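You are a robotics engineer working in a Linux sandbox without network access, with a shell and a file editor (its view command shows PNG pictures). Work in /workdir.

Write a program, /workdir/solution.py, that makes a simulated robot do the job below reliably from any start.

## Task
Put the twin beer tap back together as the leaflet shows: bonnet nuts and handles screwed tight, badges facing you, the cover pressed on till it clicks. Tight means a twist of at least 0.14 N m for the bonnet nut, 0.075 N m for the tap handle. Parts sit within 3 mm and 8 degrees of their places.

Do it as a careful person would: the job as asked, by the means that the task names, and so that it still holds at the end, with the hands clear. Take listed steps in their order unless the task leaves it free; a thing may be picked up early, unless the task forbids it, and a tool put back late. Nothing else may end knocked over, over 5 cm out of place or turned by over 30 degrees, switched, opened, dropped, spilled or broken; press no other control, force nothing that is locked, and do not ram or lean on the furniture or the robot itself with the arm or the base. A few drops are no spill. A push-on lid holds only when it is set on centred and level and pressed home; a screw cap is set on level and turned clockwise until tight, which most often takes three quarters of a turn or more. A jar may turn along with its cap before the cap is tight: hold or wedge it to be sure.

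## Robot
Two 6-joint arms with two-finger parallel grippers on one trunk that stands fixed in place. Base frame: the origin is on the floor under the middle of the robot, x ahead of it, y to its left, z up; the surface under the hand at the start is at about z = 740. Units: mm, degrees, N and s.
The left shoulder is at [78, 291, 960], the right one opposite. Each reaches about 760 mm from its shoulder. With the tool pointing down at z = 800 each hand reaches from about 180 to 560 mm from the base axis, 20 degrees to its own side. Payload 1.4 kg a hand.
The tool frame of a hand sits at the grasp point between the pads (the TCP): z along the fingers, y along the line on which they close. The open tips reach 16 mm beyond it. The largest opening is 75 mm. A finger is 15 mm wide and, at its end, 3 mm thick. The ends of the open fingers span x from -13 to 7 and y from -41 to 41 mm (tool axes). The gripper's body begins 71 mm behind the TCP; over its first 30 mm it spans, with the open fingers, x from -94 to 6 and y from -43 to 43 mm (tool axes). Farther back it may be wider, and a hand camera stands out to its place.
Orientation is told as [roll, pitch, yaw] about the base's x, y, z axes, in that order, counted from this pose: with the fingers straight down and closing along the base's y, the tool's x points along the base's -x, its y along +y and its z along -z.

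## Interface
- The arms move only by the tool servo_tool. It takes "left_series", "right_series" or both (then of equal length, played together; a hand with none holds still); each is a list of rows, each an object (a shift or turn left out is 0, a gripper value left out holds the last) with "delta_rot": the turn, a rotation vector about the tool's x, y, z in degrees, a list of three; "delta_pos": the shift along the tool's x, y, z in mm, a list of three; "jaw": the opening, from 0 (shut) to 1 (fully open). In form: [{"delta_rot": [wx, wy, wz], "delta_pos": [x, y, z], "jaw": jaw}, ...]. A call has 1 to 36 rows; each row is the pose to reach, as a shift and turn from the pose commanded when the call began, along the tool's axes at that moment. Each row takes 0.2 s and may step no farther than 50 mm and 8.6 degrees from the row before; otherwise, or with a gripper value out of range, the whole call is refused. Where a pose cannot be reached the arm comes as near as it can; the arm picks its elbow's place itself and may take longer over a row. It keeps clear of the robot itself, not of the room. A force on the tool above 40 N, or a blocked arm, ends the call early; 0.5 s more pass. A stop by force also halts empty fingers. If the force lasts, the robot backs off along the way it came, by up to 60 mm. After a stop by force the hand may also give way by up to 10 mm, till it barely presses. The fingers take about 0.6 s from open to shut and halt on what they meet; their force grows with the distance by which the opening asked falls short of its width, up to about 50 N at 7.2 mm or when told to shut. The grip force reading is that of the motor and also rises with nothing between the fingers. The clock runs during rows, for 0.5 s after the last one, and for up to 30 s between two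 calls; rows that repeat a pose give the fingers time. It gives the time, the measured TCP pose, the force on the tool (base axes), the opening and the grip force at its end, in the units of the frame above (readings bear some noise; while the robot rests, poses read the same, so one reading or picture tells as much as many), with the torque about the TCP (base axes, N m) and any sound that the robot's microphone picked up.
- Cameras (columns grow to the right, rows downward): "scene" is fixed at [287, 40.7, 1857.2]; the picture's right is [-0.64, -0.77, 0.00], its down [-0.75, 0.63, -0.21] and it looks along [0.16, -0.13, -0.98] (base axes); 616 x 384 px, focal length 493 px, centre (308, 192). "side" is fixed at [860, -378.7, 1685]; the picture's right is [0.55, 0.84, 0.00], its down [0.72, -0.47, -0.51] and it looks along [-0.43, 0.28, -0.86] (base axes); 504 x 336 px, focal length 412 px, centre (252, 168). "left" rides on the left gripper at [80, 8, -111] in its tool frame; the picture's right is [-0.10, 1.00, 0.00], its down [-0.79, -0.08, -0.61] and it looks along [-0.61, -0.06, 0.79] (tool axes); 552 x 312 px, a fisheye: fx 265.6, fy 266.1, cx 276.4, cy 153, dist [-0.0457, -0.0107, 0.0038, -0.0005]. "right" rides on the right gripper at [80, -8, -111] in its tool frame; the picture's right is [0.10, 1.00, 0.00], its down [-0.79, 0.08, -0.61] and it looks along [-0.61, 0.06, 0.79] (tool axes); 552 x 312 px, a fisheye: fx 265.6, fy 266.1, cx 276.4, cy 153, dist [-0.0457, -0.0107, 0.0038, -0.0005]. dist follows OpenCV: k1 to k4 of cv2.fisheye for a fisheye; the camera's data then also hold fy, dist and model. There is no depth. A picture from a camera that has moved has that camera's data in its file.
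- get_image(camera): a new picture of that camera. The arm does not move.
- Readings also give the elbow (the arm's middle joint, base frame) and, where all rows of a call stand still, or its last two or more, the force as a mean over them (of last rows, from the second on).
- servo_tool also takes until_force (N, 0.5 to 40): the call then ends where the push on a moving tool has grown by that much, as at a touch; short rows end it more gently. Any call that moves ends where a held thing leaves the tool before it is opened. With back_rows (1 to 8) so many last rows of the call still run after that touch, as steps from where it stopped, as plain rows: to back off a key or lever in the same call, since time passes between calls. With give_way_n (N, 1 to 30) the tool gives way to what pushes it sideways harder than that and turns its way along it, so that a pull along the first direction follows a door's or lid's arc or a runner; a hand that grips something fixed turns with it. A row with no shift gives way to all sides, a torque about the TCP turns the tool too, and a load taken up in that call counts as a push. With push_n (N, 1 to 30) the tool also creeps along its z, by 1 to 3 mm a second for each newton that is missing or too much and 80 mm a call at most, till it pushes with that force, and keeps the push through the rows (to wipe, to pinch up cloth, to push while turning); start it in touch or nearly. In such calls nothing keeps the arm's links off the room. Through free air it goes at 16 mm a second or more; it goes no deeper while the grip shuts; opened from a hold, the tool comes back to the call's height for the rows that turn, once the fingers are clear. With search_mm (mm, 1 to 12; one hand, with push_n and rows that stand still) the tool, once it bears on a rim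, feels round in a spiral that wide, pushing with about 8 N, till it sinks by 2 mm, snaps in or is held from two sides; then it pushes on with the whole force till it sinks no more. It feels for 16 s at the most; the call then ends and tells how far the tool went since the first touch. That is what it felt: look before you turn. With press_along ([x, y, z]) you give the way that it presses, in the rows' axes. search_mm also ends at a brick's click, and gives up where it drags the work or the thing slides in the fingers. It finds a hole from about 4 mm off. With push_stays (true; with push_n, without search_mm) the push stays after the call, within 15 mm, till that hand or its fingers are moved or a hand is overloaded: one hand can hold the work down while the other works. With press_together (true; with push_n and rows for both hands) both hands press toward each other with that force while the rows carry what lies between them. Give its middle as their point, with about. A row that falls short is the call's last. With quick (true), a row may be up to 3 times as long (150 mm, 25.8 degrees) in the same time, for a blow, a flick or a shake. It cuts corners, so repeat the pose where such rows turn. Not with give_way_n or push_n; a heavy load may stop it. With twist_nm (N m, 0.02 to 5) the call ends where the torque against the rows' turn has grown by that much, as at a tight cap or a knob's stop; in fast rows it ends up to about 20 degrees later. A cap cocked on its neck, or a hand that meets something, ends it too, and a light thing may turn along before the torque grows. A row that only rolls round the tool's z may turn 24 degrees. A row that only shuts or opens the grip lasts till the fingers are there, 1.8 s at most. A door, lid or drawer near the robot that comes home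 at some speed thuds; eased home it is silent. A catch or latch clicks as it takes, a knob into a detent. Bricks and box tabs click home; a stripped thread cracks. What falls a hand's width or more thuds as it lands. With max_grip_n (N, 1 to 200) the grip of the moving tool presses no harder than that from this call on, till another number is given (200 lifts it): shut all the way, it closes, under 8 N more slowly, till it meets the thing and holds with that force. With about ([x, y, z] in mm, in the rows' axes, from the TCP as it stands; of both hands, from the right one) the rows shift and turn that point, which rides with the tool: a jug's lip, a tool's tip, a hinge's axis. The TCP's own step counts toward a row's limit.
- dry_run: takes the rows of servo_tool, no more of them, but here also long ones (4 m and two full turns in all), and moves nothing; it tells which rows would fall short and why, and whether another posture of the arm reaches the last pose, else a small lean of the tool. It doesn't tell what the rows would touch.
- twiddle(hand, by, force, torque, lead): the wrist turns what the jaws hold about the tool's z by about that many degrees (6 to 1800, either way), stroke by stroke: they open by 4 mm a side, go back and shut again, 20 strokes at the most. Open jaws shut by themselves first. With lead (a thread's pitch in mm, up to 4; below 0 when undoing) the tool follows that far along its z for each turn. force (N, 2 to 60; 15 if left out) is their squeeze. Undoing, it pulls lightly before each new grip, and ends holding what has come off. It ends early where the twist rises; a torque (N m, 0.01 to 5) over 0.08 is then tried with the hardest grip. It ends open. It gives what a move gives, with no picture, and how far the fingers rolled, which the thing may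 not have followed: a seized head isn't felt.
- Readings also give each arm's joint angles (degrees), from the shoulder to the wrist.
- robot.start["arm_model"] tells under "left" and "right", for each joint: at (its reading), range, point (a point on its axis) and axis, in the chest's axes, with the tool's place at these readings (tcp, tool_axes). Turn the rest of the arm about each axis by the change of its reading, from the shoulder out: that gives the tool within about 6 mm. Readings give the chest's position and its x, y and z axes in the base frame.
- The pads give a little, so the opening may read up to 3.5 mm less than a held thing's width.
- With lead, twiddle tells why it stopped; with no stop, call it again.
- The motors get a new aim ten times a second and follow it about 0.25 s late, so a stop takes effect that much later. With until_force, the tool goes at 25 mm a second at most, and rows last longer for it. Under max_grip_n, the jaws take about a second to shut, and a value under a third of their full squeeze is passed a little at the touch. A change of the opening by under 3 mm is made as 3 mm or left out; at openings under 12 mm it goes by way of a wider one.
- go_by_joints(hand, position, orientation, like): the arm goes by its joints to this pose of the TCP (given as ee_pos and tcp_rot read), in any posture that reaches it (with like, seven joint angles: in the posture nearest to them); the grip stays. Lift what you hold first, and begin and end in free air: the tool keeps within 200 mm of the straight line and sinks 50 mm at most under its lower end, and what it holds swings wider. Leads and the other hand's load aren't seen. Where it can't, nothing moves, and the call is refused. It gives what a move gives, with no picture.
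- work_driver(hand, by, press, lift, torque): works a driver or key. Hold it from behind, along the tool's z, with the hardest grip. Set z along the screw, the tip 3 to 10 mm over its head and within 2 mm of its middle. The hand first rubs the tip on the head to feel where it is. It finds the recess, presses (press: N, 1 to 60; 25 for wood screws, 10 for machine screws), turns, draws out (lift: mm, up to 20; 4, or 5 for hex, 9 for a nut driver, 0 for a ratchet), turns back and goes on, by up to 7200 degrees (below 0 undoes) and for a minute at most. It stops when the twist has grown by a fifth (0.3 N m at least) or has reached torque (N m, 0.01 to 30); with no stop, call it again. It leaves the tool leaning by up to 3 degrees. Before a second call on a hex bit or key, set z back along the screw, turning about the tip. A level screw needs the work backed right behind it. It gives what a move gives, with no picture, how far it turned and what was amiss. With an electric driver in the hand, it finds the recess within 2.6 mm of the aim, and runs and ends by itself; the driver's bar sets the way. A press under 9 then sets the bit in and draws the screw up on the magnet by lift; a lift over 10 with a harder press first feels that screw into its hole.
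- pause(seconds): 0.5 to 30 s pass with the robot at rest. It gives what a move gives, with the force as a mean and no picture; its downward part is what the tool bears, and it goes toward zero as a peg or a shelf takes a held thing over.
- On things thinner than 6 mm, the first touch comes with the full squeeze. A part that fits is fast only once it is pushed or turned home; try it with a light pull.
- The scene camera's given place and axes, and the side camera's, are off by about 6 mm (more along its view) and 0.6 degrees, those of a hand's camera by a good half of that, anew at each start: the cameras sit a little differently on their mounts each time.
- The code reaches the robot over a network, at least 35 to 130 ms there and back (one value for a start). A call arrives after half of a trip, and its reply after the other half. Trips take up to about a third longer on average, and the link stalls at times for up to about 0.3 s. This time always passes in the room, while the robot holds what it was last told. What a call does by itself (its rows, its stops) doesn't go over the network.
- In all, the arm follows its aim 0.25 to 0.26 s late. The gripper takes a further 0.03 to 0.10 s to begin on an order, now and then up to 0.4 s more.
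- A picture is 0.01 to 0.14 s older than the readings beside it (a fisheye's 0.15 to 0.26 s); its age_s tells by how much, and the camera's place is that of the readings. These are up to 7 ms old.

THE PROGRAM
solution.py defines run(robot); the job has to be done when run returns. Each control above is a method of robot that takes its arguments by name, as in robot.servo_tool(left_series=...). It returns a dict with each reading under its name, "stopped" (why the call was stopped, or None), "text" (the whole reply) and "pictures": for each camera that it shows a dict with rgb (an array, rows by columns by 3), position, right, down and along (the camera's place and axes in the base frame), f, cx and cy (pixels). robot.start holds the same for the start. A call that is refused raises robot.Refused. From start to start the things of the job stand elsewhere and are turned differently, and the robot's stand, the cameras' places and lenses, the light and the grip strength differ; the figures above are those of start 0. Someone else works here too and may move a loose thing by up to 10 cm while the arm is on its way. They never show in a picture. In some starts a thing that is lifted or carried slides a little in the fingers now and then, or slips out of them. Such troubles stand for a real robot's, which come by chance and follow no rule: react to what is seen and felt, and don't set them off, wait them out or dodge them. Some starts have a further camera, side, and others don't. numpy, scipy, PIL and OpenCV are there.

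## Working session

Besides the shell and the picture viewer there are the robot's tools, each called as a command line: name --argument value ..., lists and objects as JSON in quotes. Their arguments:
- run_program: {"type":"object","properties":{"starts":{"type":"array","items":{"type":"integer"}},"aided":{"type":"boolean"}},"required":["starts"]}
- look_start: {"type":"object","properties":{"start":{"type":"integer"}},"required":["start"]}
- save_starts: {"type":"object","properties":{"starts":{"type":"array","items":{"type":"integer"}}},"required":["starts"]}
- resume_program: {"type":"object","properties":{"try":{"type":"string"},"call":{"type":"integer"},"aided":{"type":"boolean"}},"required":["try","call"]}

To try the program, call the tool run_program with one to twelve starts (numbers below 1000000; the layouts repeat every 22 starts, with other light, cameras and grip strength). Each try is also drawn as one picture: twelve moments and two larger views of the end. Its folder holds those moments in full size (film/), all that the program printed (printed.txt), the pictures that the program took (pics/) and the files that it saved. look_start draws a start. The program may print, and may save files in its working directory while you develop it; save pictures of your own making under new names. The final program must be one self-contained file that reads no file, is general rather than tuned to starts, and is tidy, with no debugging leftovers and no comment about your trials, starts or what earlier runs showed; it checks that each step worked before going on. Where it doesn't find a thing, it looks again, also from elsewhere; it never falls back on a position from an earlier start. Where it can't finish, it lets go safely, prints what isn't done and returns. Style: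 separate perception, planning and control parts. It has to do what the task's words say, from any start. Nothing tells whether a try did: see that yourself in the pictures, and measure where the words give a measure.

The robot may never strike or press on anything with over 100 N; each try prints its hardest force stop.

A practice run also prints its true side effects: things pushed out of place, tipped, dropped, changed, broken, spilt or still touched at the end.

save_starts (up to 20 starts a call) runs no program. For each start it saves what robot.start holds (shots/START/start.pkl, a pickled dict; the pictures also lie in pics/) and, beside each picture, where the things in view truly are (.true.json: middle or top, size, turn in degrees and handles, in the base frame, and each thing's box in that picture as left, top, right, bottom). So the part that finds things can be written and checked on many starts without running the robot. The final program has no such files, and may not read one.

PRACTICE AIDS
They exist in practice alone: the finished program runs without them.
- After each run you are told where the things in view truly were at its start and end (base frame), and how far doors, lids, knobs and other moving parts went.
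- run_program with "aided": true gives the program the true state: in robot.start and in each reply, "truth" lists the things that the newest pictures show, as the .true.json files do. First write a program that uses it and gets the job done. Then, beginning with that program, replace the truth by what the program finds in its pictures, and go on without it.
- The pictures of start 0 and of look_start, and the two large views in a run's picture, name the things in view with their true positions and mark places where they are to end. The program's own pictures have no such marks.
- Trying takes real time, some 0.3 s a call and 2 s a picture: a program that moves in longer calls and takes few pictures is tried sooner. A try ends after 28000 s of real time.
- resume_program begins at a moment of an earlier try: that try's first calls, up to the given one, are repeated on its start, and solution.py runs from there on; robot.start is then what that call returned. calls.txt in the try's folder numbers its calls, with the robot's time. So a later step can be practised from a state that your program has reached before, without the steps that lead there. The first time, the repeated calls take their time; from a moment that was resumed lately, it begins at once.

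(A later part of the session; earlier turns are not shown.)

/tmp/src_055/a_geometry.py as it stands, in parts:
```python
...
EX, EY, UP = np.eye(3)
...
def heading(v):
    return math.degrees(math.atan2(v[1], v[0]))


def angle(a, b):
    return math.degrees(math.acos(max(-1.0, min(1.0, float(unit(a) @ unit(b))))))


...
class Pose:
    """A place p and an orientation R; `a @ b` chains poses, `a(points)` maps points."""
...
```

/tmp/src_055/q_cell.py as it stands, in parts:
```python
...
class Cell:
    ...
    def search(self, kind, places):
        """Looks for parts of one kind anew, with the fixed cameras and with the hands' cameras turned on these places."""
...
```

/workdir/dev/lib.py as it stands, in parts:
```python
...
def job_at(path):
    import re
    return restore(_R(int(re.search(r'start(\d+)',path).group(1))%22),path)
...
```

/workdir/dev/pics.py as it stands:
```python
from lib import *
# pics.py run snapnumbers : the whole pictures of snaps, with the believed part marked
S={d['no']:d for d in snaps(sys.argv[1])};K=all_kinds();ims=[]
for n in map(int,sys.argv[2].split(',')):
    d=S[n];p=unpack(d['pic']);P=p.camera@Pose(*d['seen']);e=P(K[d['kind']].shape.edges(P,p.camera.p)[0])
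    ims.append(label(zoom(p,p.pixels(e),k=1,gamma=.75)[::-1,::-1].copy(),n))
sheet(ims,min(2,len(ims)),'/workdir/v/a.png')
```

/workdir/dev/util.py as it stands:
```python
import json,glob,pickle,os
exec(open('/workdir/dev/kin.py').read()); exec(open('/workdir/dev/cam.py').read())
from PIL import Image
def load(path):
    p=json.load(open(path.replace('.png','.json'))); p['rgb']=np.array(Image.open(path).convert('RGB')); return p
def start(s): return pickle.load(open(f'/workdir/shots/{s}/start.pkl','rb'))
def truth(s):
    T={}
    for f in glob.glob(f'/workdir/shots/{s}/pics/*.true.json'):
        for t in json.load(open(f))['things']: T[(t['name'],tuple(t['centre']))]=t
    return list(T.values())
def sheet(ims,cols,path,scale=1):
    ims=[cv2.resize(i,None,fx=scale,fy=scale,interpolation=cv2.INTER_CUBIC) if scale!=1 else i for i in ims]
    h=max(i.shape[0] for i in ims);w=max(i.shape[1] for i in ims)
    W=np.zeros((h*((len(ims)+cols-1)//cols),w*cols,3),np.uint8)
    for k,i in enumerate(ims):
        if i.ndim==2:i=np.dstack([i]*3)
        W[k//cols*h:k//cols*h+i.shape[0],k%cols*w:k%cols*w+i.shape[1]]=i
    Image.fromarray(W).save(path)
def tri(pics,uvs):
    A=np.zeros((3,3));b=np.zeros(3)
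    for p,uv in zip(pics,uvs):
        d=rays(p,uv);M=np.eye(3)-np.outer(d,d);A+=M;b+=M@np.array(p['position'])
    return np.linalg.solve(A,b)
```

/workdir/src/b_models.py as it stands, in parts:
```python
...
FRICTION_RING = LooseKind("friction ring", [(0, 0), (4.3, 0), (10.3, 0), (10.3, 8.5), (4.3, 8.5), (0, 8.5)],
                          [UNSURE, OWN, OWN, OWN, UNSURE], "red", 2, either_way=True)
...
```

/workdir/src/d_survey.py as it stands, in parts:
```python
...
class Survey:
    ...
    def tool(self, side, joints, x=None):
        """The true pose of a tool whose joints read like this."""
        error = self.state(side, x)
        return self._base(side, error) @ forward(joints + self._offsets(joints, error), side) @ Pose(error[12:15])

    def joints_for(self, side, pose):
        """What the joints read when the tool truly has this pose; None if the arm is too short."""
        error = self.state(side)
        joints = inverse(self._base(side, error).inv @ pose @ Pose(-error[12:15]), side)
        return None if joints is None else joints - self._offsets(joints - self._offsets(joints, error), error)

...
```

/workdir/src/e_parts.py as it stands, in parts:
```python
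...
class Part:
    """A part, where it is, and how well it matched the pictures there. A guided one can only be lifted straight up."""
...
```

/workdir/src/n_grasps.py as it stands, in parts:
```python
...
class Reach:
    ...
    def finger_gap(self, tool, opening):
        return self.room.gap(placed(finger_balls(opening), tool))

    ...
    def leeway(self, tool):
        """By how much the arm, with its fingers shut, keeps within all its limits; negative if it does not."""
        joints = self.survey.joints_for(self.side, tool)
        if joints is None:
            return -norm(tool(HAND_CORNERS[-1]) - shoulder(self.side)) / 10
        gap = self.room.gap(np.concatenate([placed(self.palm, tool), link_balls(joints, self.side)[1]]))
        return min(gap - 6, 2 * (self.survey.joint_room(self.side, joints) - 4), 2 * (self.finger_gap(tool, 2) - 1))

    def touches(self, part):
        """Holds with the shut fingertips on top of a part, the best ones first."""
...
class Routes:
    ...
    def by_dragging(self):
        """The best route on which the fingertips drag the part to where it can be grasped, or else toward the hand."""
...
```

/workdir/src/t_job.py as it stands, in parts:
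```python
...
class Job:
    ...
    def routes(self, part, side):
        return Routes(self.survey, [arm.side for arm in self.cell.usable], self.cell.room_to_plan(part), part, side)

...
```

View /workdir/v/a.png

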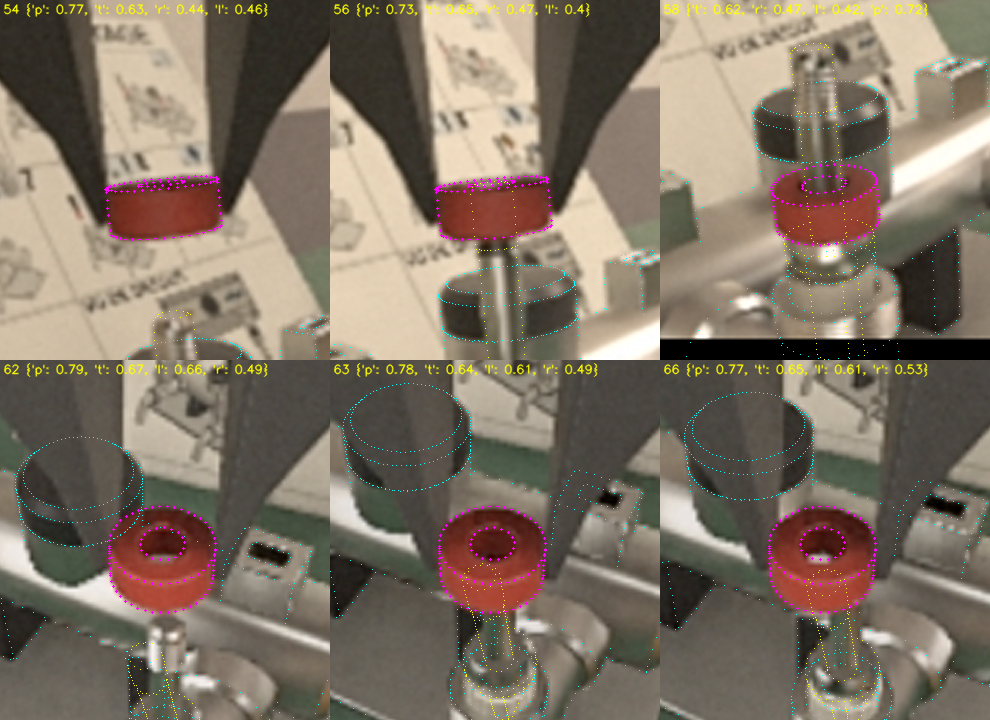

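```bash
cd /workdir && python3 - <<'E'
import re,glob,collections
H=collections.defaultdict(collections.Counter);E=collections.defaultdict(list)
for f in sorted(glob.glob('runs/0[456]*_start*/log.txt')):
    step=None
    for l in open(f):
        if l.startswith('STEP'): step=l.split()[1]
        m=re.search(r"^T (\d+) (\w+).*? ([H-]) fit .* off \[([^]]*)\].*\('lev', \[([^]]*)\], (\d+)\)",l)
        if m:
            off=eval(m[4]);lev=eval(m[5]);t=int(m[6])
            free=abs(off[0])>30 or abs(off[1])>30 or off[2]>{'fricti':46,'bonnet':66,'handle':20}.get(m[2],999)
            H[m[2],'free' if free else 'touch'][t if t<30 else 90]+=1
            if free and 2<t<30: E[f,m[2]].append((int(m[1]),lev,t))
for k in H: print(k,sorted(H[k].items()))
for k in E: print(k,E[k][:8])
E
grep -n "lever" src/[d-z]*.py | grep -v "^src/d_survey" | cut -c1-200; sed -n '2140,2606p' runs/063_start11/log.txt | grep -E "^(T |TROUBLE|Route|refind)" | cut -c1-150 | awk 'NR<12 || /TROUBLE|Route|refind/ || (/lev/ && $NF!=p){print} {p=$NF}' | head -50
```

```text
('handle', 'free') [(0, 155), (1, 8), (90, 12)]
('handle', 'touch') [(0, 374), (1, 47), (2, 23), (3, 14), (90, 102)]
('fricti', 'free') [(0, 223), (90, 8)]
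('fricti', 'touch') [(0, 450), (1, 87), (2, 41), (3, 9), (4, 3), (5, 4), (6, 6), (7, 3), (8, 8), (9, 3), (10, 2), (12, 1), (14, 1), (16, 1), (90, 16)]
('bonnet', 'free') [(0, 210), (90, 4)]
('bonnet', 'touch') [(0, 547), (1, 57), (2, 25), (3, 6), (4, 10), (5, 5), (6, 4), (7, 3), (8, 3), (9, 1), (90, 12)]
src/p_arm.py:123:            levers = jacobian(joints, self.side, pose.inv(point))[:3] * math.degrees(1e-3)
src/p_arm.py:124:            joints = joints + np.degrees(levers.T @ push / self.STIFFNESS)
src/q_cell.py:80:        """Puts the levers and badges where their boards are now."""
src/q_cell.py:190:        """The lever or the badge on the board of this side, with close pictures of it."""
src/r_carry.py:20:        self.lever, self.follow, self.drift = None, 0.0, np.zeros(3)
src/r_carry.py:129:            shift[:2] += self.follow * (self.survey.pose(self.lever)((0, 0, LEVER.height)) - self.seat.p)[:2]
src/r_carry.py:208:        edge, self.lever, self.at_seat = ENTRY_HEIGHTS[kind] - SEAT_HEIGHTS[kind], side + " lever", True
src/r_carry.py:247:        """Sets a lever or a badge back into the rack on the board of this side."""
src/t_job.py:87:            survey.loosen(side + " lever", [3, 0.5])
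refind [0.47, 0.43]
T 282 fricti - fit 0.47 off [-0.5, -0.7, -3.1] tilt 1 F [2, 1, 1] true 0.2 t0 e-t [-15, -143, -3] ('lev', [-14, -3], 0)
TROUBLE friction ring right the friction ring is not on its place
Route fric rest 5.15 ('right', 15, 10) [-88.0, 104.0, 10.0] 89
T 283 fricti - fit 0.74 off [150.7, 45.0, 0.1] tilt 91 F [-3, -6, 0] true -11.3 t90 e-t [-12, -3, -1]
T 284 fricti - fit 0.66 off [150.7, 45.0, 0.1] tilt 90 F [0, 0, 1] true -11.3 t90 e-t [-12, -3, -1]
T 285 fricti H fit 0.68 off [150.4, 44.1, 39.6] tilt 89 F [0, 1, -2] true 28.7 t90 e-t [-12, -3, 0]
T 286 fricti H fit 0.81 off [3.1, 1.3, 35.7] tilt 89 F [1, 0, 0] true 22.7 t90 e-t [-13, -3, 0]
T 287 fricti H fit 0.78 off [-0.5, -1.2, 6.7] tilt 90 F [-1, -3, 2] true -6.3 t91 e-t [-12, -2, 0]
Route fric fit 2.18 ('left', 10, 80) [-237.0, 61.0, 10.0] 90
T 288 fricti - fit 0.69 off [-162.7, 135.7, -103.5] tilt 91 F [-2, 5, 0] true -117.8 t90 e-t [-13, -2, -1] ('lev', [-14, -3], 0)
T 294 fricti H fit 0.71 off [-9.3, 0.1, 37.2] tilt 1 F [-1, 2, 1] true 36.2 t178 e-t [-13, -3, 0] ('lev', [-14, -3], 1)
T 295 fricti H fit 0.71 off [-10.5, 2.0, 39.7] tilt 0 F [-3, 3, 2] true 39.2 t179 e-t [-13, -3, 0] ('lev', [-14, -3], 0)
T 296 fricti H fit 0.74 off [-8.0, 0.1, 37.2] tilt 1 F [-1, 2, 2] true 36.2 t178 e-t [-13, -3, 0] ('lev', [-14, -3], 2)
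T 297 fricti H fit 0.74 off [-10.2, 3.0, 41.8] tilt 0 F [0, 0, 2] true 41.2 t179 e-t [-13, -3, 0] ('lev', [-14, -3], 0)
T 298 fricti H fit 0.75 off [-8.8, 1.2, 37.1] tilt 1 F [-2, 2, 2] true 36.2 t178 e-t [-13, -3, 0] ('lev', [-14, -3], 1)
T 299 fricti H fit 0.70 off [-9.5, 2.1, 39.8] tilt 0 F [-1, 2, 2] true 39.2 t179 e-t [-12, -3, 0] ('lev', [-14, -3], 0)
T 300 fricti H fit 0.72 off [-6.9, -1.1, 37.2] tilt 1 F [0, 1, 3] true 36.2 t178 e-t [-13, -3, 0] ('lev', [-14, -3], 2)
T 301 fricti H fit 0.72 off [-9.7, 2.4, 40.4] tilt 0 F [0, -1, 2] true 40.2 t179 e-t [-13, -3, -1] ('lev', [-14, -3], 0)
T 302 fricti H fit 0.74 off [-7.0, 1.2, 37.1] tilt 1 F [-1, 2, 1] true 36.2 t178 e-t [-13, -3, 0] ('lev', [-14, -3], 3)
T 303 fricti H fit 0.71 off [-9.9, 1.2, 40.7] tilt 0 F [-2, 4, 2] true 40.2 t179 e-t [-13, -3, 0] ('lev', [-14, -3], 0)
T 304 fricti H fit 0.72 off [-10.0, -2.3, 37.1] tilt 1 F [-1, 1, 3] true 36.2 t178 e-t [-13, -3, 0] ('lev', [-14, -3], 1)
T 305 fricti H fit 0.69 off [-11.8, 3.0, 40.1] tilt 0 F [0, 0, 3] true 40.2 t179 e-t [-13, -3, 0] ('lev', [-14, -3], 0)
T 307 fricti H fit 0.65 off [-8.0, -9.8, 5.5] tilt 1 F [-10, 6, 5] true 5.2 t178 e-t [-13, -3, 0] ('lev', [-14, -3], 12)
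T 308 fricti H fit 0.71 off [-7.3, -10.5, 6.0] tilt 3 F [-13, 6, 6] true 5.2 t176 e-t [-12, -3, 0] ('lev', [-14, -3], 14)
T 309 fricti H fit 0.67 off [-6.6, -10.8, 6.5] tilt 3 F [-14, 7, 6] true 6.2 t176 e-t [-13, -4, 0] ('lev', [-14, -3], 16)
T 310 fricti H fit 0.59 off [12.0, 7.4, 3.1] tilt 2 F [-2, 2, 2] true 2.2 t177 e-t [-13, -4, 0] ('lev', [-14, -3], 111)
T 311 fricti - fit 0.47 off [12.5, 7.9, 4.9] tilt 4 F [0, 0, -2] true 0.2 t0 e-t [-2, -134, 5] ('lev', [-14, -3], 97)
refind [0.39, 0.34]
T 312 fricti - fit 0.39 off [-0.0, -0.1, -0.4] tilt 2 F [0, -1, -1] true 0.2 t0 e-t [-14, -142, 0] ('lev', [-14, -3], 97)
TROUBLE friction ring right the friction ring is not on its place
Route fric fit 1.07 ('right', 31, 30) [-152.0, 3.0, 4.0] 1
T 313 fricti - fit 0.84 off [-77.1, 73.9, -113.9] tilt 1 F [3, 1, 0] true -113.8 t180 e-t [-13, -3, 0] ('lev', [-15, -3], 97)
refind [0.46, 0.38]
T 322 fricti - fit 0.46 off [-0.2, -0.7, -3.1] tilt 1 F [-4, -1, -1] true -115.8 t32 e-t [6, 69, 106] ('lev', [-15, -3], 97)
TROUBLE friction ring right the friction ring is not on its place
Route fric fit 1.98 ('right', 35, 60) [-94.0, -143.0, 9.0] 32
T 323 fricti - fit 0.61 off [-19.3, -74.9, -108.0] tilt 32 F [-2, -1, 1] true -115.8 t32 e-t [-13, -2, 0] ('lev', [-15, -3], 97)
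refind [0.49, 0.78]
T 333 fricti - fit 0.78 off [-0.0, 1.2, -10.9] tilt 3 F [-3, 0, -1] true -15.8 t0 e-t [-16, -5, 5] ('lev', [-15, -3], 97)
```

```bash
cd /workdir && awk '/^STEP/{n=NR} {a[NR]=$0} END{for(i=n;i<=NR;i++)print a[i]}' runs/063_start18/log.txt | grep -v -E "^(improve|stock)" | cut -c1-260 | sed 's/\.0\b//g' | tail -42; echo; grep -n "^T 30[5-9]\|^T 310" runs/063_start11/log.txt | cut -d: -f1 | xargs | awk '{print $1","$NF"p"}' | xargs -I{} sed -n {} runs/063_start11/log.txt | grep -v ^improve | cut -c1-250
```

```text
T 59 fricti - fit 0.00 off [-2.5, 41.6, 0.1] tilt 1 F [9, 0, 0] true 0.4 t0 e-t [-1, 2, 0]
  send r 3 to [568.5, -224.2, 789.4] err [1.1, -0.4, 0.9] [0.3, -0.4, 0.4] F [-4.2, -0.2, 1.4] T [0.02, -0.04, 0.03] w 0 38.1  
T 60 fricti - fit 0.00 off [-2.4, 41.3, 0.1] tilt 1 F [-4, 0, 1] true 0.4 t0 e-t [-1, 2, 0]
  send r 3 to [576.1, -220, 777.2] err [6.2, -0.2, 2.2] [0.2, -1.7, -0.1] F [-8.5, -0.4, 0.2] T [0.02, 0, -0.03] w 0 37.8  
  send r 2 to [569.7, -219, 776.7] err [5.6, 0.1, 3.6] [0.2, -1.5, -0.3] F [-8.2, -0.2, 1.4] T [0.05, 0.02, 0] w 0 38.5  
  send r 2 to [569.6, -219, 776.5] err [5.4, 0.3, 4.2] [0.1, -1.4, -0.5] F [-2.8, -0.3, 2.3] T [0, 0.09, 0] w 0 37.8  
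  send r 3 to [570.9, -217.8, 770.7] err [6, 0.6, 3.5] [0.2, -1.5, -0.5] F [1, -1.1, 2.6] T [0.05, 0.16, -0.03] w 0 38.7  
  send r 33 to [572.7, -251.1, 767.8] err [8.9, 9.6, 5.6] [2.4, -2, -0.8] F [6.5, 3, 4.3] T [-0.06, 0.12, 0.02] w 0 38.4  
  send r 6 to [559.9, -272.2, 809.2] err [0.6, 0.4, -0.2] [0.1, 0.1, -0.1] F [6.9, -0.6, -0.7] T [0.01, -0.02, -0.02] w 0 38.1  
  send r 22 to [427.5, -262.7, 821.3] err [-2.5, 3.1, -0.9] [-0.1, 0.1, 0.2] F [-3.8, -1.4, 1.1] T [-0.01, -0.05, 0.07] w 0 37.8  
  send r 19 to [549, -303.2, 825] err [0.4, -2.1, 0.7] [-0.1, -0.1, -0.3] F [-5.4, 0, -0.2] T [-0.02, -0.01, -0.03] w 0 37.9  
measure friction ring [(0, -134, 0.85, 0.75), (1, -128, 0.86, 0.76), (90, 161, 0.52, 0.52)]
inspect friction ring [569.93, -244.21, 749.91] 0.41 0.8
measure handle [(87, 158, 0.78, 0.71), (87, 158, 0.78, 0.71)]
measure seat ring [(50, 67, 0.67, 0.62), (89, -97, 0.36, 0.49), (0, -83, 0.37, 0.44)]
measure seat ring [(90, 167, -0.26, 0.59), (19, 60, 0.22, 0.57), (1, -96, -0.26, 0.56)]
measure friction ring [(0, -135, 0.84, 0.75), (34, 66, 0.7, 0.5), (90, 107, 0.25, 0.74)]
Route fric drag 6.32 ('right', 46, 46) [36, -85, 10] 0
  send r 20 to [559.1, -276.1, 807.2] err [0.9, -0.4, 0.8] [-0.5, -0.5, 0.2] F [-5.8, 2.1, 0.7] T [-0.03, -0.05, 0.05] w 0 38.1  
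  send r 2 to [557.9, -275.3, 805.4] err [1.5, -0.3, 0.3] [-0.5, -0.5, 0] F [-5.8, 1.5, 0] T [0, -0.03, 0.02] w 0 38  
T 61 fricti - fit 0.65 off [0.2, 40, 5.7] tilt 1 F [-6, 2, 0] true 5.9 t0 e-t [1, 1, 0]
  send r 4 to [560.5, -261.2, 784] err [-1, 0.4, 1.1] [-0.5, 0, 0.1] F [-0.4, -0.6, 1.6] T [-0.06, 0.03, 0.04] w 0 38.4  
T 62 fricti - fit 0.69 off [0.4, 40, 5.7] tilt 1 F [0, -1, 2] true 5.9 t0 e-t [1, 1, 0]
  send r 3 to [563.2, -254.6, 772.2] err [-1.9, 0.3, 1] [-0.3, 0.1, 0] F [-6.3, 1.7, 1.5] T [-0.02, -0.02, 0.02] w 0 38.2  
  send r 2 to [564.5, -254.7, 771.7] err [-1.6, 0.3, 0.5] [-0.3, 0.2, 0.1] F [-4.6, 1.1, 1.1] T [-0.04, 0.03, 0.02] w 0 37.7  
  send r 3 to [566.6, -252, 768.4] err [-0.6, 0.7, 0.7] [-0.1, 0.3, 0.2] F [-5.8, 1.7, 1.4] T [-0.03, 0.01, -0.02] w 0 37.7  
  send r 33 to [566.2, -294.4, 754.8] err [1.1, 2.7, 3] [0.6, -0.1, -0.3] F [-2, 1.1, 2.2] T [0.02, -0.02, -0.02] w 0 38.4  
  send r 6 to [567.4, -292.5, 803.7] err [0.3, 0.6, -3.5] [-0.3, 0.1, 0.2] F [-2.3, 1, -0.5] T [-0.07, 0, -0.03] w 0 37.8  
  send r 16 to [488, -284.3, 875.9] err [2.8, 1.3, -1.1] [0.2, -0.3, 0] F [3.9, 0.2, 0.2] T [0.05, -0.05, -0.02] w 0 38  
  send r 5 to [534.9, -296.2, 828] err [-0.6, 1.1, 1.8] [-0.1, 0, -0.3] F [-1.1, -0.2, 1.2] T [-0.03, 0.01, -0.03] w 0 38.1  
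measure friction ring [(60, -146, 0.85, 0.75)]
inspect friction ring [599.52, -259.04, 750.77] 59.85 0.71
measure friction ring [(64, 65, 0.68, 0.54), (90, 74, 0.39, 0.63), (0, 142, 0.39, 0.64)]
Route fric rest 4.02 ('right', 34, 30) [66, -100, 11] 60
  send r 8 to [594, -284.6, 806.2] err [-0.2, -0.7, 1.5] [-0.2, -0.2, -0.4] F [-1.5, 0.6, 1.7] T [-0.01, 0.05, -0.06] w 27 0.1  
  send r 2 to [594.5, -281.6, 802.7] err [-1.3, -1, 0.1] [0.1, 0.3, -0.3] F [11.3, -3.1, -2] T [0.01, 0.06, 0.01] w 27 0.2  
T 63 fricti - fit 0.38 off [274.3, -196.3, 7.5] tilt 58 F [11, -3, -2] true 0 t180 e-t [-2, 0, 6]
TROUBLE friction ring right the friction ring is no longer where it was
  send r 4 to [596, -283.4, 828.6] err [-1.6, 0.5, -1.1] [0, 0.1, -0.2] F [-5.2, 1.1, -0.4] T [-0.03, -0.05, 0.03] w 27 0  
  send r 12 to [538.2, -258.8, 890.3] err [1.4, 1.3, -2] [0.1, 0.3, -0.3] F [2.3, -0.1, -0.3] T [0.03, -0.01, -0.05] w 27 0  
  send r 9 to [544.5, -286.8, 893.7] err [-1.5, 1.1, 0.5] [-0.3, 0.2, -0.4] F [0.5, 0.3, -0.2] T [-0.02, 0.02, 0.01] w 27 0.1  
  send r 11 to [237.5, -285.5, 1008.5] err [-3.9, 0.8, -1.8] [0.2, 0.5, 0.3] F [0.5, -0.2, -2.8] T [0.04, 0, 0.02] w 27 0  

T 305 fricti H fit 0.69 off [-11.8, 3.0, 40.1] tilt 0 F [0, 0, 3] true 40.2 t179 e-t [-13, -3, 0] ('lev', [-14, -3], 0)
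  send l 18 to [423.1, -121.6, 895.6] err [-1.1, 1.2, -1.8] [0.3, 0.2, -0.2] F [-1.4, 1.7, 0.8] T [0.04, 0.06, 0.01] w 19.7 50.6  
slide? 1 53.41 77.14 54.98 75.63 [-0.39, -0.08, 1.1, -0.0, -3.37, -0.0]
T 306 fricti H fit 0.69 off [-12.4, 4.3, 29.8] tilt 0 F [-1, 2, 1] true 29.2 t179 e-t [-13, -3, 0] ('lev', [-14, -3], 0)
TRY lower friction ring 2.0 1 [0.0, 0.0, 0.0]
  send l 24 to [430.9, -132.5, 870.7] err [-5.1, -6.0, 4.2] [-1.0, -0.2, -2.1] F [-9.8, 6.0, 4.9] T [0.03, -0.05, 0.02] w 19.7 50.2  
slide? 1 51.28 78.78 54.41 78.03 [-0.36, -0.04, 1.14, -0.06, -3.19, 0.16]
T 307 fricti H fit 0.65 off [-8.0, -9.8, 5.5] tilt 1 F [-10, 6, 5] true 5.2 t178 e-t [-13, -3, 0] ('lev', [-14, -3], 12)
TRY lower friction ring 2.0 4 [-6.0, -6.0, 0.0]
  send l 24 to [429.8, -134.0, 870.6] err [-12.3, -13.8, 7.7] [-2.8, -0.1, -4.3] F [-12.9, 5.9, 6.5] T [-0.01, 0.06, 0.03] w 19.7 49.7  
slide? 1 53.86 76.37 56.48 75.08 [-0.53, -0.12, 1.26, -0.04, -2.98, 0.11]
T 308 fricti H fit 0.71 off [-7.3, -10.5, 6.0] tilt 3 F [-13, 6, 6] true 5.2 t176 e-t [-12, -3, 0] ('lev', [-14, -3], 14)
TRY lower friction ring 2.0 7 [-6.0, -6.0, 0.0]
  send l 24 to [429.8, -135.5, 871.0] err [-12.0, -15.0, 11.0] [-3.2, -0.4, -4.8] F [-13.8, 6.9, 6.3] T [-0.02, 0.03, 0.0] w 19.7 50.2  
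slide? 1 51.56 77.19 53.23 75.78 [-0.1, -0.06, 0.66, -0.05, -3.52, 0.12]
T 309 fricti H fit 0.67 off [-6.6, -10.8, 6.5] tilt 3 F [-14, 7, 6] true 6.2 t176 e-t [-13, -4, 0] ('lev', [-14, -3], 16)
TRY lower friction ring 2.0 7 [-6.0, -6.0, 0.0]
  send l 24 to [442.9, -122.5, 868.8] err [0.8, -1.9, 8.5] [-1.6, -1.0, -0.2] F [-1.6, 2.1, 2.3] T [-0.06, -0.06, -0.06] w 19.7 49.6  
slide? 1 49.95 84.21 35.04 44.13 [-0.77, -0.15, 1.75, -0.24, -3.85, -0.09]
T 310 fricti H fit 0.59 off [12.0, 7.4, 3.1] tilt 2 F [-2, 2, 2] true 2.2 t177 e-t [-13, -4, 0] ('lev', [-14, -3], 111)
```

```bash
cd /workdir && cat src/n_grasps.py
```

```text
# ----------------------------------------------------------------------------
# Planning: grasps
# ----------------------------------------------------------------------------

TIP_PINCH, DEEP_PINCH = np.array([1.5, 0.0, 11.8]), np.array([-1.0, 0.0, 8.0])
SHUT_TIPS = np.array([(x, y, FINGER_TIP) for x in (-4, 6) for y in (-3.3, 3.3)])


class Grasp:
    """The tool's pose in a part's frame, the width that the fingers meet, and how much worse than the best it is.

    The part's points `centred` come to lie midway between the fingers as they close.
    """

    def __init__(self, height, R, width, cost=0.0, pinch=TIP_PINCH, centred=((0, 0, -10), (0, 0, 10))):
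        self.pose, self.width, self.cost = Pose((0, 0, height), R) @ Pose(-pinch), width, cost
        self.centred = np.array(centred) + UP * height


def grasps_of(kind, step=10):
    leans = np.arange(-130.0, 131, step)
    if kind is HANDLE:
        return [Grasp(height, leaning(0, lean), width, cost)
                for height, width, cost in ((11, 17, 0.0), (32, 18, 0.6), (50, 20.5, 0.9)) for lean in leans if abs(lean) > 45]
    if kind is LEVER:
        return [Grasp(52, leaning(spin, lean), 8, lean / 60, DEEP_PINCH) for spin in range(0, 180, 10) for lean in range(0, 71, 10)]
    if kind is BADGE:
        rims = [Grasp(42, rx(roll) @ leaning(0, lean), 50, abs(roll) / 90 + abs(lean) / 90, DEEP_PINCH, (4 * EX, -4 * EX))
                for roll in range(-60, 61, 10) for lean in range(-10, 91, 10)]
        faces = [Grasp(42, rx(roll) @ leaning(spin, 0), 8, 0.6 + abs(roll) / 120, DEEP_PINCH, (9 * EY, -9 * EY, 9 * UP))
                 for roll in range(-90, 91, 10) for spin in (90, -90)]
        return rims + faces
    height, pinch = {COVER: (9.3, TIP_PINCH), SEAT_RING: (11, TIP_PINCH), FRICTION_RING: (8.3, TIP_PINCH), NUT: (21, DEEP_PINCH)}[kind]
    return [Grasp(height, leaning(0, lean), 2 * kind.radius, abs(lean) / 60, pinch) for lean in leans]


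def spare_grasps_of(kind):
    """More grasps, good enough to move a part to a better spot: closer together, and also by its two ends."""
    if kind is HANDLE:
        return [Grasp(height, leaning(0, lean), 2 * kind.radius_at(height), abs(height - 50) / 60)
                for height in range(10, 80, 8) for lean in range(-145, 146, 5) if abs(lean) > 30]
    ends = [Grasp(kind.height / 2, rx(turn) @ TOOL_DOWN, kind.height, 0.0, TIP_PINCH + 0.4 * kind.radius * UP, 10 * circle(3))
            for turn in (90, -90)]
    return ends + grasps_of(kind, 5)


def symmetries_of(kind, flips, step):
    """The changes of a part's pose that leave it as it is."""
    spins = [Pose(R=rz(spin)) for spin in range(0, 360, 360 if kind is BADGE else 180 if kind is LEVER else step)]
    return spins + [Pose((0, 0, kind.height), rx(180)) @ spin for spin in spins if kind.either_way and flips]


GRASPS = {kind: grasps_of(kind) for kind in LOOSE_KINDS + (LEVER, BADGE)}
HAND_CORNERS = np.array([(86, 0, -119), (-85, 45, -80), (-85, -45, -80), (0, 50, -75), (0, -50, -75), (-CRANK, 0, -HAND)])


def line_through(legs):
    """Some offsets along a way, closer together at its start."""
    shares = (0, 0.15, 0.35, 0.6, 1) if len(legs) == 1 else (0.5, 1)
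    return [start + share * (end - start) for start, end in zip([0 * UP] + legs, legs) for share in shares]


class WaysOut:
    """The ways, each a list of offsets, on which a part can leave its place: straight up, or sideways first."""

    SHIFTS = np.concatenate([circle(12) * length for length in (20, 45, 80)])

    def __init__(self, part, room, rise, lying):
        self.part, self.room, self.rise, self.lying, self.known = part, room, rise, lying, {}

    def gap(self, offset):
        return self.room.solids.distance(self.part.surface + offset).min()

    def free(self, legs):
        key = np.round(legs).tobytes()
            need = min(self.gap(3 * UP), 2.0) - 0.5
            self.known[key] = self.gap(legs[-1]) > 5 and all(self.gap(offset) > need for offset in line_through(legs) if offset[2] > 3)

    def toward(self, back, access):
        """Some ways with their costs, the best first. The last resort is the way by which the fingers came."""
        if not self.lying or self.free([self.rise * UP]):
            yield [self.rise * UP], 0.0
        if self.lying:
            if self.free([access]):
                yield [access], 0.5
            shifts = self.SHIFTS[np.argsort(np.linalg.norm(self.SHIFTS, axis=1) / 40 - 3 * unit(self.SHIFTS) @ back)]
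            ways = ([lift * UP, shift + (lift + 0.1 * norm(shift)) * UP, shift + self.rise * UP] for shift in shifts for lift in (4, 12))
            yield from ((legs, 1.0) for legs in itertools.islice(filter(self.free, ways), 5))
            yield [access], 6.0


class Hold:
    """A hand at a part: the tool's pose, its way in with open fingers, its way out with the part, and how awkward it all is."""

    def __init__(self, side, grasp, tool, access, opening, legs, cost):
        self.side, self.grasp, self.tool, self.access, self.opening = side, grasp, tool, access, opening
        self.legs, self.rise, self.cost = legs, legs[-1][2], cost


class Reach:
    """Rates the poses of one hand in a room."""

    def __init__(self, survey, side, room):
        self.survey, self.side, self.room, self.palm = survey, side, room, palm_balls(side)

    def posture(self, tool):
        """How awkward the arm is with the tool like this, leaving the fingers aside; infinite if it cannot be."""
        joints = self.survey.joints_for(self.side, tool)
        margin = self.survey.joint_room(self.side, joints)
        if margin < 4:
            return np.inf
        gap = self.room.gap(np.concatenate([placed(self.palm, tool), link_balls(joints, self.side)[1]]))
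        if gap < 6:
            return np.inf
        setbacks = sum(side == self.side and norm(tool.p - other.p) < 30 and (tool.R * other.R).sum() > 2.93
                       for side, other in self.room.setbacks)
        return 5 / margin + 6 / gap + ((joints[4] - 90) / 70) ** 2 + (joints[5] / 130) ** 2 + 0.7 * setbacks ** 2

    def finger_gap(self, tool, opening):
        return self.room.gap(placed(finger_balls(opening), tool))

    def along(self, tool, legs, opening):
        """How awkward the arm gets when the tool goes by these offsets; infinite if something is in the way."""
        line = [tool.shifted(offset) for offset in line_through(legs)]
        if any(self.finger_gap(pose, opening + 2) < 0.8 for pose in line):
            return np.inf
        return max(self.posture(line[-1]), self.posture(line[-2]))

    def blind(self, grasp, tool, offset):
        """Whether something stands between the hand's camera, this far from the grasp, and the foot of the part."""
        eye, foot = tool((80, 8 * sign_of(self.side), -111)) + offset, (tool @ grasp.pose.inv).p
        return self.room.solids.hide([foot + 45 * unit(eye - foot)], eye, shrink=-9.0)[0]

    def way_in(self, grasp, tool, length, slanting):
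        """The offset from which open fingers come to a grasp without brushing the part, their opening, and the cost."""
        ways = [UP] + [unit(lift * UP - tool.axis) for lift in (0.4, 0.0) if slanting and tool.axis[2] < -0.2]
        for extra, way in zip((0.0, 0.5, 0.8), ways):
            sidelong = way @ tool.R[:, 1] if grasp.width else 0.0
            access = length * unit(way - sidelong * tool.R[:, 1] - abs(sidelong) * tool.axis)
            for opening, price in ((grasp.width + 14, 0.0), (grasp.width + 6, 1.0)) if grasp.width else ((0, 0.0),):
                cost = self.along(tool, [access], opening)
                if cost < np.inf:
                    return access, opening, cost, extra + price + 2 * self.blind(grasp, tool, 0.35 * access)
        return None

    def hold(self, grasp, tool, ways, tilt=0.0):
        """The best Hold with this grasp, with room to tilt the part by so much; None if there is none."""
        cost = self.posture(tool)
        if tilt:
            cost = max(cost, self.posture(tool.shifted(10 * UP).turned(rotation(-1.3 * tilt * tool.R[:, 1]))))
        way_in = cost < np.inf and self.way_in(grasp, tool, ways.rise, ways.lying)
        if not way_in:
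            return None
        access, opening, cost_in, extra = way_in
        for legs, price in ways.toward(-tool.axis, access) if grasp.width else [([access], 0.0)]:
            cost_out = cost_in if norm(legs[0] - access) < 2 else self.along(tool, legs, grasp.width)
            if cost_out < np.inf:
                return Hold(self.side, grasp, tool, access, opening, legs, max(cost, cost_in, cost_out) + extra + price)
        return None

    def holds(self, part, grasps, rise, lying, tilt=0.0, step=10):
        """For each of the grasps that works on this part, lying or to be placed, the best Hold."""
        frames, found = [part.pose @ symmetry for symmetry in symmetries_of(part.kind, lying, step)], {}
        places, turns = np.array([frame.p for frame in frames]), np.array([frame.R for frame in frames])
        ways = WaysOut(part, self.room, rise, lying and not part.guided)
        for grasp in grasps:
            corners = places[:, None] + grasp.pose(HAND_CORNERS) @ turns.transpose(0, 2, 1)
            wrist = np.linalg.norm(corners[:, -1] - shoulder(self.side), axis=1)
            likely = np.flatnonzero((corners[..., 2].min(1) > TABLE + 22) & (wrist < 605))
            rated = sorted((self.posture(frames[k] @ grasp.pose), k) for k in likely)
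            options = (self.hold(grasp, frames[k] @ grasp.pose, ways, tilt) for cost, k in rated if cost < np.inf)
            options = list(itertools.islice(filter(None, options), 4))
            if options:
                found[grasp] = min(options, key=cost_of)
        return found

    def leeway(self, tool):
        """By how much the arm, with its fingers shut, keeps within all its limits; negative if it does not."""
        joints = self.survey.joints_for(self.side, tool)
        if joints is None:
            return -norm(tool(HAND_CORNERS[-1]) - shoulder(self.side)) / 10
        gap = self.room.gap(np.concatenate([placed(self.palm, tool), link_balls(joints, self.side)[1]]))
        return min(gap - 6, 2 * (self.survey.joint_room(self.side, joints) - 4), 2 * (self.finger_gap(tool, 2) - 1))

    def touches(self, part):
        """Holds with the shut fingertips on top of a part, the best ones first."""
        kind, random = part.kind, np.random.default_rng(0)
        top = 1 / max(abs(part.pose.axis[2]) / (kind.height / 2), norm(part.pose.axis[:2]) / kind.radius_at(kind.height / 2))

        def grasp_with(turn, lean, roll):
            R = leaning(heading(part.middle - shoulder(self.side)) + turn, lean) @ rz(roll)
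            lowness = np.exp(-SHUT_TIPS @ R[2] / 1.5)
            return Grasp(kind.height / 2, part.pose.R.T @ R, 0, pinch=lowness @ SHUT_TIPS / lowness.sum() - top * R[2])

        tries, rated = random.uniform([-90, -10, -160], [90, 75, 160], (1500, 3)), []
        for spread in (12, 6, 3, 0):
            rated += [(self.leeway(part.pose @ grasp_with(*angles).pose), angles) for angles in tries]
            rated.sort(key=first, reverse=True)
            tries = np.repeat([angles for _, angles in rated[:30]], 10, 0) + random.normal(0, spread, (300, 3))
        grasps, ways = [grasp_with(*angles) for leeway, angles in rated[::4] if leeway > 0], WaysOut(part, self.room, 45, True)
        holds = list(filter(None, (self.hold(grasp, part.pose @ grasp.pose, ways) for grasp in grasps)))
        for hold in holds:
            hold.cost += 8 / max(self.finger_gap(hold.tool.shifted(-2 * UP), 2), 0.5)
        return sorted(holds, key=cost_of)

    def from_above(self, place, pinch, width, sweep):
        """The cost and pose of the best tool that has its point `pinch` at a place and can turn to and fro about it."""
        options = [(np.inf, None)]
        for lean, turn in itertools.product(range(0, 61, 5), range(-60, 61, 15)):
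            tool = Pose(place, leaning(heading(place - shoulder(self.side)) + turn, lean)) @ Pose(-pinch)
            poses = [tool.turned(rz(a), place) for a in np.linspace(sweep / 2, -sweep / 2, 5 if sweep else 1)]
            cost = lean / 40
            for pose in poses + [poses[0].shifted(45 * UP)]:
                if cost < min(options, key=first)[0]:
                    cost = max(cost, lean / 40 + self.posture(pose)) if self.finger_gap(pose, width) > 0.8 else np.inf
            options.append((cost, tool))
        return min(options, key=first)


# ----------------------------------------------------------------------------
# Planning: routes of a part
# ----------------------------------------------------------------------------

class Route:
    """One move of a part, from one Hold to another. It is to "fit", to "rest" on the table, or to "drag" there."""

    def __init__(self, cost=np.inf, pick=None, place=None, purpose="fit"):
        self.cost, self.pick, self.place, self.purpose = cost, pick, place, purpose


def cost_of(option):
    return option.cost


def cheapest(routes):
    return min(routes, key=cost_of, default=Route())


def pairs(picks, places, purpose):
    """The routes with those grasps that work at both ends."""
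    return [Route(pick.cost + places[grasp].cost + grasp.cost * (purpose == "fit"), pick, places[grasp], purpose)
            for grasp, pick in picks.items() if grasp in places]


class Routes:
    """The ways to bring one part to its seat."""

    EASY, DEAD_END = 3.0, 12.0

    def __init__(self, survey, sides, room, part, side):
        self.survey, self.room, self.part, self.kind = survey, room, part, part.kind
        self.reaches = [Reach(survey, hand, room) for hand in sides]
        seat, rise = Part(part.kind, survey.pose("tap") @ seat_of(part.kind, side)), ENTRY_HEIGHTS[part.kind] - SEAT_HEIGHTS[part.kind]
        self.lift = max(45, rise + 15) if part.guided else 45
        self.fitting = [reach.holds(seat, GRASPS[part.kind], rise + 15, False, ENTRY_TILTS.get(part.kind, 0.0))
                        for reach in self.reaches]

    def best(self, may_rest):
        """The part's next move: to its seat if that is easy, else to a spot from which it is easier."""
        direct = self.to_seat(self.part)
        if self.kind not in LOOSE_KINDS or direct.cost < (self.EASY if may_rest else np.inf):
            return direct
        route = self.to_table(GRASPS[self.kind], direct.cost - 1) if direct.cost < np.inf else self.aside()
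        return route if route.cost < np.inf else direct

    def aside(self):
        """The best route, by whatever means, to a better spot on the table."""
        route = self.to_table(GRASPS[self.kind], np.inf)
        if route.cost == np.inf:
            route = self.to_table(spare_grasps_of(self.kind), np.inf, step=5)
        return route if route.cost < np.inf else self.by_dragging()

    def to_seat(self, part):
        return cheapest(route for reach, places in zip(self.reaches, self.fitting)
                        for route in pairs(reach.holds(part, places, self.lift, True), places, "fit"))

    def to_table(self, grasps, limit, step=10):
        """The best route to a free spot, and an attitude, from which the way to the seat costs less than `limit`."""
        routes = []
        for reach in self.reaches:
            picks = reach.holds(self.part, grasps, self.lift, True, step=step).values()
            picks = {pick.grasp: pick for pick in sorted(picks, key=lambda pick: pick.cost + pick.grasp.cost * (step < 10))[:30]}
            for rank, spot in enumerate(free_spots(self.survey, self.room, self.kind, reach.side, 3) if picks else ()):
                for rest in rest_choices(self.part, spot):
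                    route = cheapest(pairs(picks, reach.holds(rest, picks, 35, False), "rest"))
                    routes.append((route.cost + 0.3 * rank, route, rest))
        best = Route()
        for cost, route, rest in sorted(routes, key=first):
            if cost + 0.8 < best.cost:
                onward = min(self.to_seat(rest).cost, self.DEAD_END)
                route.cost = cost + 1.5 * onward if onward < limit else np.inf
                best = cheapest([best, route])
        return best

    def by_dragging(self):
        """The best route on which the fingertips drag the part to where it can be grasped, or else toward the hand."""
        part, routes = self.part, []
        surface = part.surface + 1.5 * UP
        touches = [reach.touches(part)[:80] for reach in self.reaches]
        for shift in np.concatenate([circle(12) * length for length in (40, 75, 110)]):
            shares = np.linspace(0.2, 1, 8)
            if min(self.room.solids.distance(surface + share * shift).min() for share in shares) < 0:
                continue
            floor = self.survey.ground(np.array([part.middle, part.middle + shift]))
            end = Part(self.kind, part.pose.shifted(shift + (floor[1] - floor[0]) * UP))
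            grasped = min((hold.cost for reach in self.reaches for hold in reach.holds(end, GRASPS[self.kind], 45, True).values()),
                          default=self.DEAD_END + min(norm(end.middle - shoulder(reach.side)) for reach in self.reaches) / 50)
            for reach, picks in zip(self.reaches, touches):
                for pick in picks:
                    place = reach.hold(pick.grasp, end.pose @ pick.grasp.pose, WaysOut(end, self.room, 45, True))
                    line = (pick.tool.toward(place.tool, share) for share in shares[::2]) if place else ()
                    if place and all(reach.posture(tool) < np.inf and reach.finger_gap(tool, 2) > 0.8 for tool in line):
                        routes.append(Route(max(pick.cost, place.cost) + grasped + norm(shift) / 100, pick, place, "drag"))
                        break
        return cheapest(routes)


def free_spots(survey, room, kind, hand, count=4):
    """Points on the bare table, with room round them, where this hand works at ease."""
    points = survey.bare[survey.bare[:, 0] > 265]
    gaps = room.solids.distance(points + 3 * UP) - kind.height / 2
    offsets = points[:, :2] - shoulder(hand)[:2]
    costs = np.abs(np.linalg.norm(offsets, axis=1) - 370) / 100 + np.abs(points[:, 1]) / 600 + 60 / np.maximum(gaps, 1)
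    costs[gaps < 25] = np.inf
    spots = []
    while len(spots) < count and costs.min(initial=np.inf) < np.inf:
        spots.append(points[np.argmin(costs)])
        costs[np.linalg.norm(points - spots[-1], axis=1) < 70] = np.inf
    return spots


def rest_choices(part, spot):
    """The part standing at a spot, lying there in any direction, or, if it is so now, upside down."""
    kind = part.kind
    lying = [Part(kind, Pose(spot + kind.radius * UP - R[:, 2] * kind.height / 2, R)) for R in frames_along(circle(12))]
    standing = Part(kind, Pose(spot))
    return [standing] * (kind is not HANDLE) + lying * (kind is not COVER) + [standing.flipped()] * (part.tilt > 135)
```

```bash
cd /workdir && awk '/^STEP/{n=NR} {a[NR]=$0} END{for(i=n;i<=NR;i++)print a[i]}' runs/063_start18/log.txt | grep -E "^(Route|TROUBLE|inspect|measure fr|T )" | cut -c1-200 | sed 's/\.0\b//g' | head -24; rm -f v/a.png; dev/py pics.py 063_start18 59,60,61,63
```

```text
measure friction ring [(90, 141, 0.81, 0.58), (0, -35, 0.82, 0.63), (19, -13, 0.86, 0.69)]
inspect friction ring [571.13, -215.42, 749.73] 19 0.74
Route fric inf [38, -57, 10] 19
TROUBLE friction ring right no hand can take the friction ring from where it lies
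measure friction ring [(90, -99, 0.66, 0.6), (0, 141, 0.84, 0.72), (30, -9, 0.81, 0.64)]
inspect friction ring [571.65, -215.7, 749.86] 0.05 0.78
Route fric inf [38, -57, 10] 0
TROUBLE friction ring right no hand can take the friction ring from where it lies
measure friction ring [(90, -79, 0.79, 0.61), (0, -58, 0.84, 0.75), (28, -8, 0.88, 0.66)]
inspect friction ring [571.91, -215.78, 749.85] 0.17 0.79
Route fric inf [39, -57, 10] 0
TROUBLE friction ring right no hand can take the friction ring from where it lies
measure friction ring [(90, -76, 0.73, 0.54), (0, -43, 0.83, 0.7), (28, 8, 0.87, 0.61)]
inspect friction ring [571.74, -215.76, 749.86] 0.09 0.77
Route fric inf [38, -57, 10] 0
TROUBLE friction ring right no hand can take the friction ring from where it lies
measure friction ring [(90, -97, 0.76, 0.65), (0, -55, 0.82, 0.69), (10, -37, 0.86, 0.71)]
inspect friction ring [571.8, -215.87, 749.87] 0.39 0.76
Route fric inf [39, -57, 10] 0
TROUBLE friction ring right no hand can take the friction ring from where it lies
measure friction ring [(90, -42, 0.83, 0.61), (0, -35, 0.83, 0.7), (29, 7, 0.81, 0.59)]
inspect friction ring [571.65, -215.72, 749.87] 0.16 0.76
Route fric inf [38, -57, 10] 0
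TROUBLE friction ring right no hand can take the friction ring from where it lies
```

View /workdir/v/a.png

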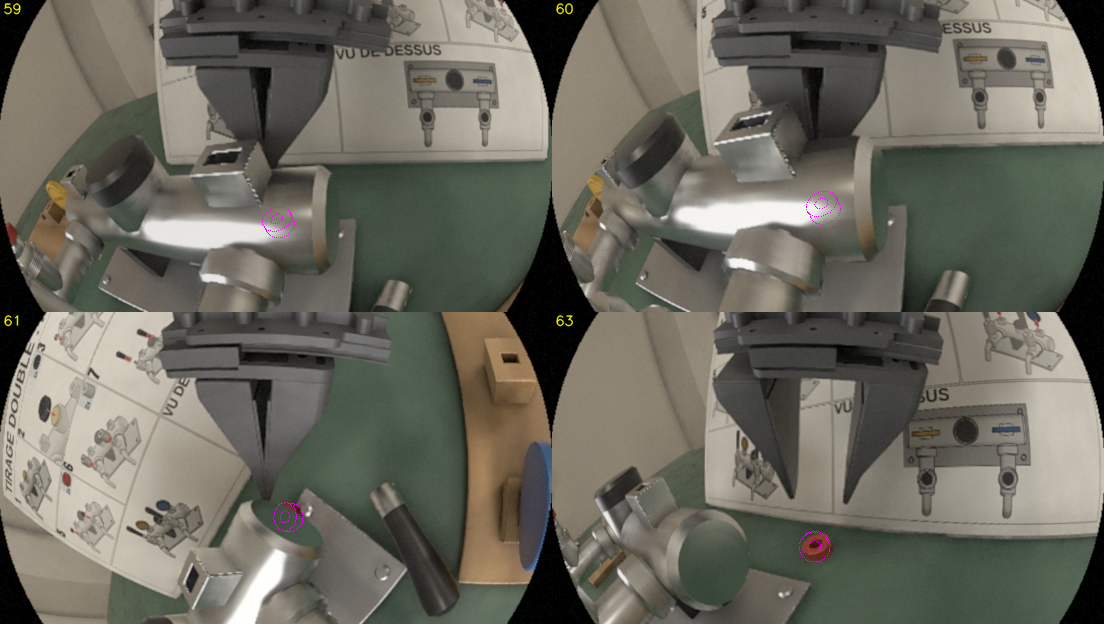

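```bash
cd /workdir && grep -c "fric inf" runs/063_start18/log.txt; grep "Route fric drag" runs/063_start18/log.txt; cat > /tmp/a.py <<'E'
from lib import *
J=job_at('063_start18/cp_7.pkl');C=J.cell;S=C.survey
part=Part(FRICTION_RING,Pose((571.7,-215.8,745.6)))
C.parts=[p for p in C.parts if p.kind is not FRICTION_RING]
t=time.time();R=J.routes(part,'right')
for reach in R.reaches:
    T=reach.touches(part);print(reach.side,len(T),time.time()-t)
    for h in T[:8]:
        j=S.joints_for(reach.side,h.tool);print(' ',round(h.cost,1),'lean',round(angle(h.tool.axis,-UP)),'head',round(heading(h.tool.axis)),j.round(),'leeway',round(reach.leeway(h.tool),1),'fg',round(reach.finger_gap(h.tool,2),1))
r=R.by_dragging();print(r.cost,time.time()-t)
E
dev/py /tmp/a.py
```

```text
6
Route fric drag 12.29 ('right', 21, 21) [38.0, -57.0, 10.0] 0
Route fric drag 6.32 ('right', 46, 46) [36.0, -85.0, 10.0] 0
left 0 0.7845447063446045
right 0 1.6695516109466553
inf 4.245221376419067
```

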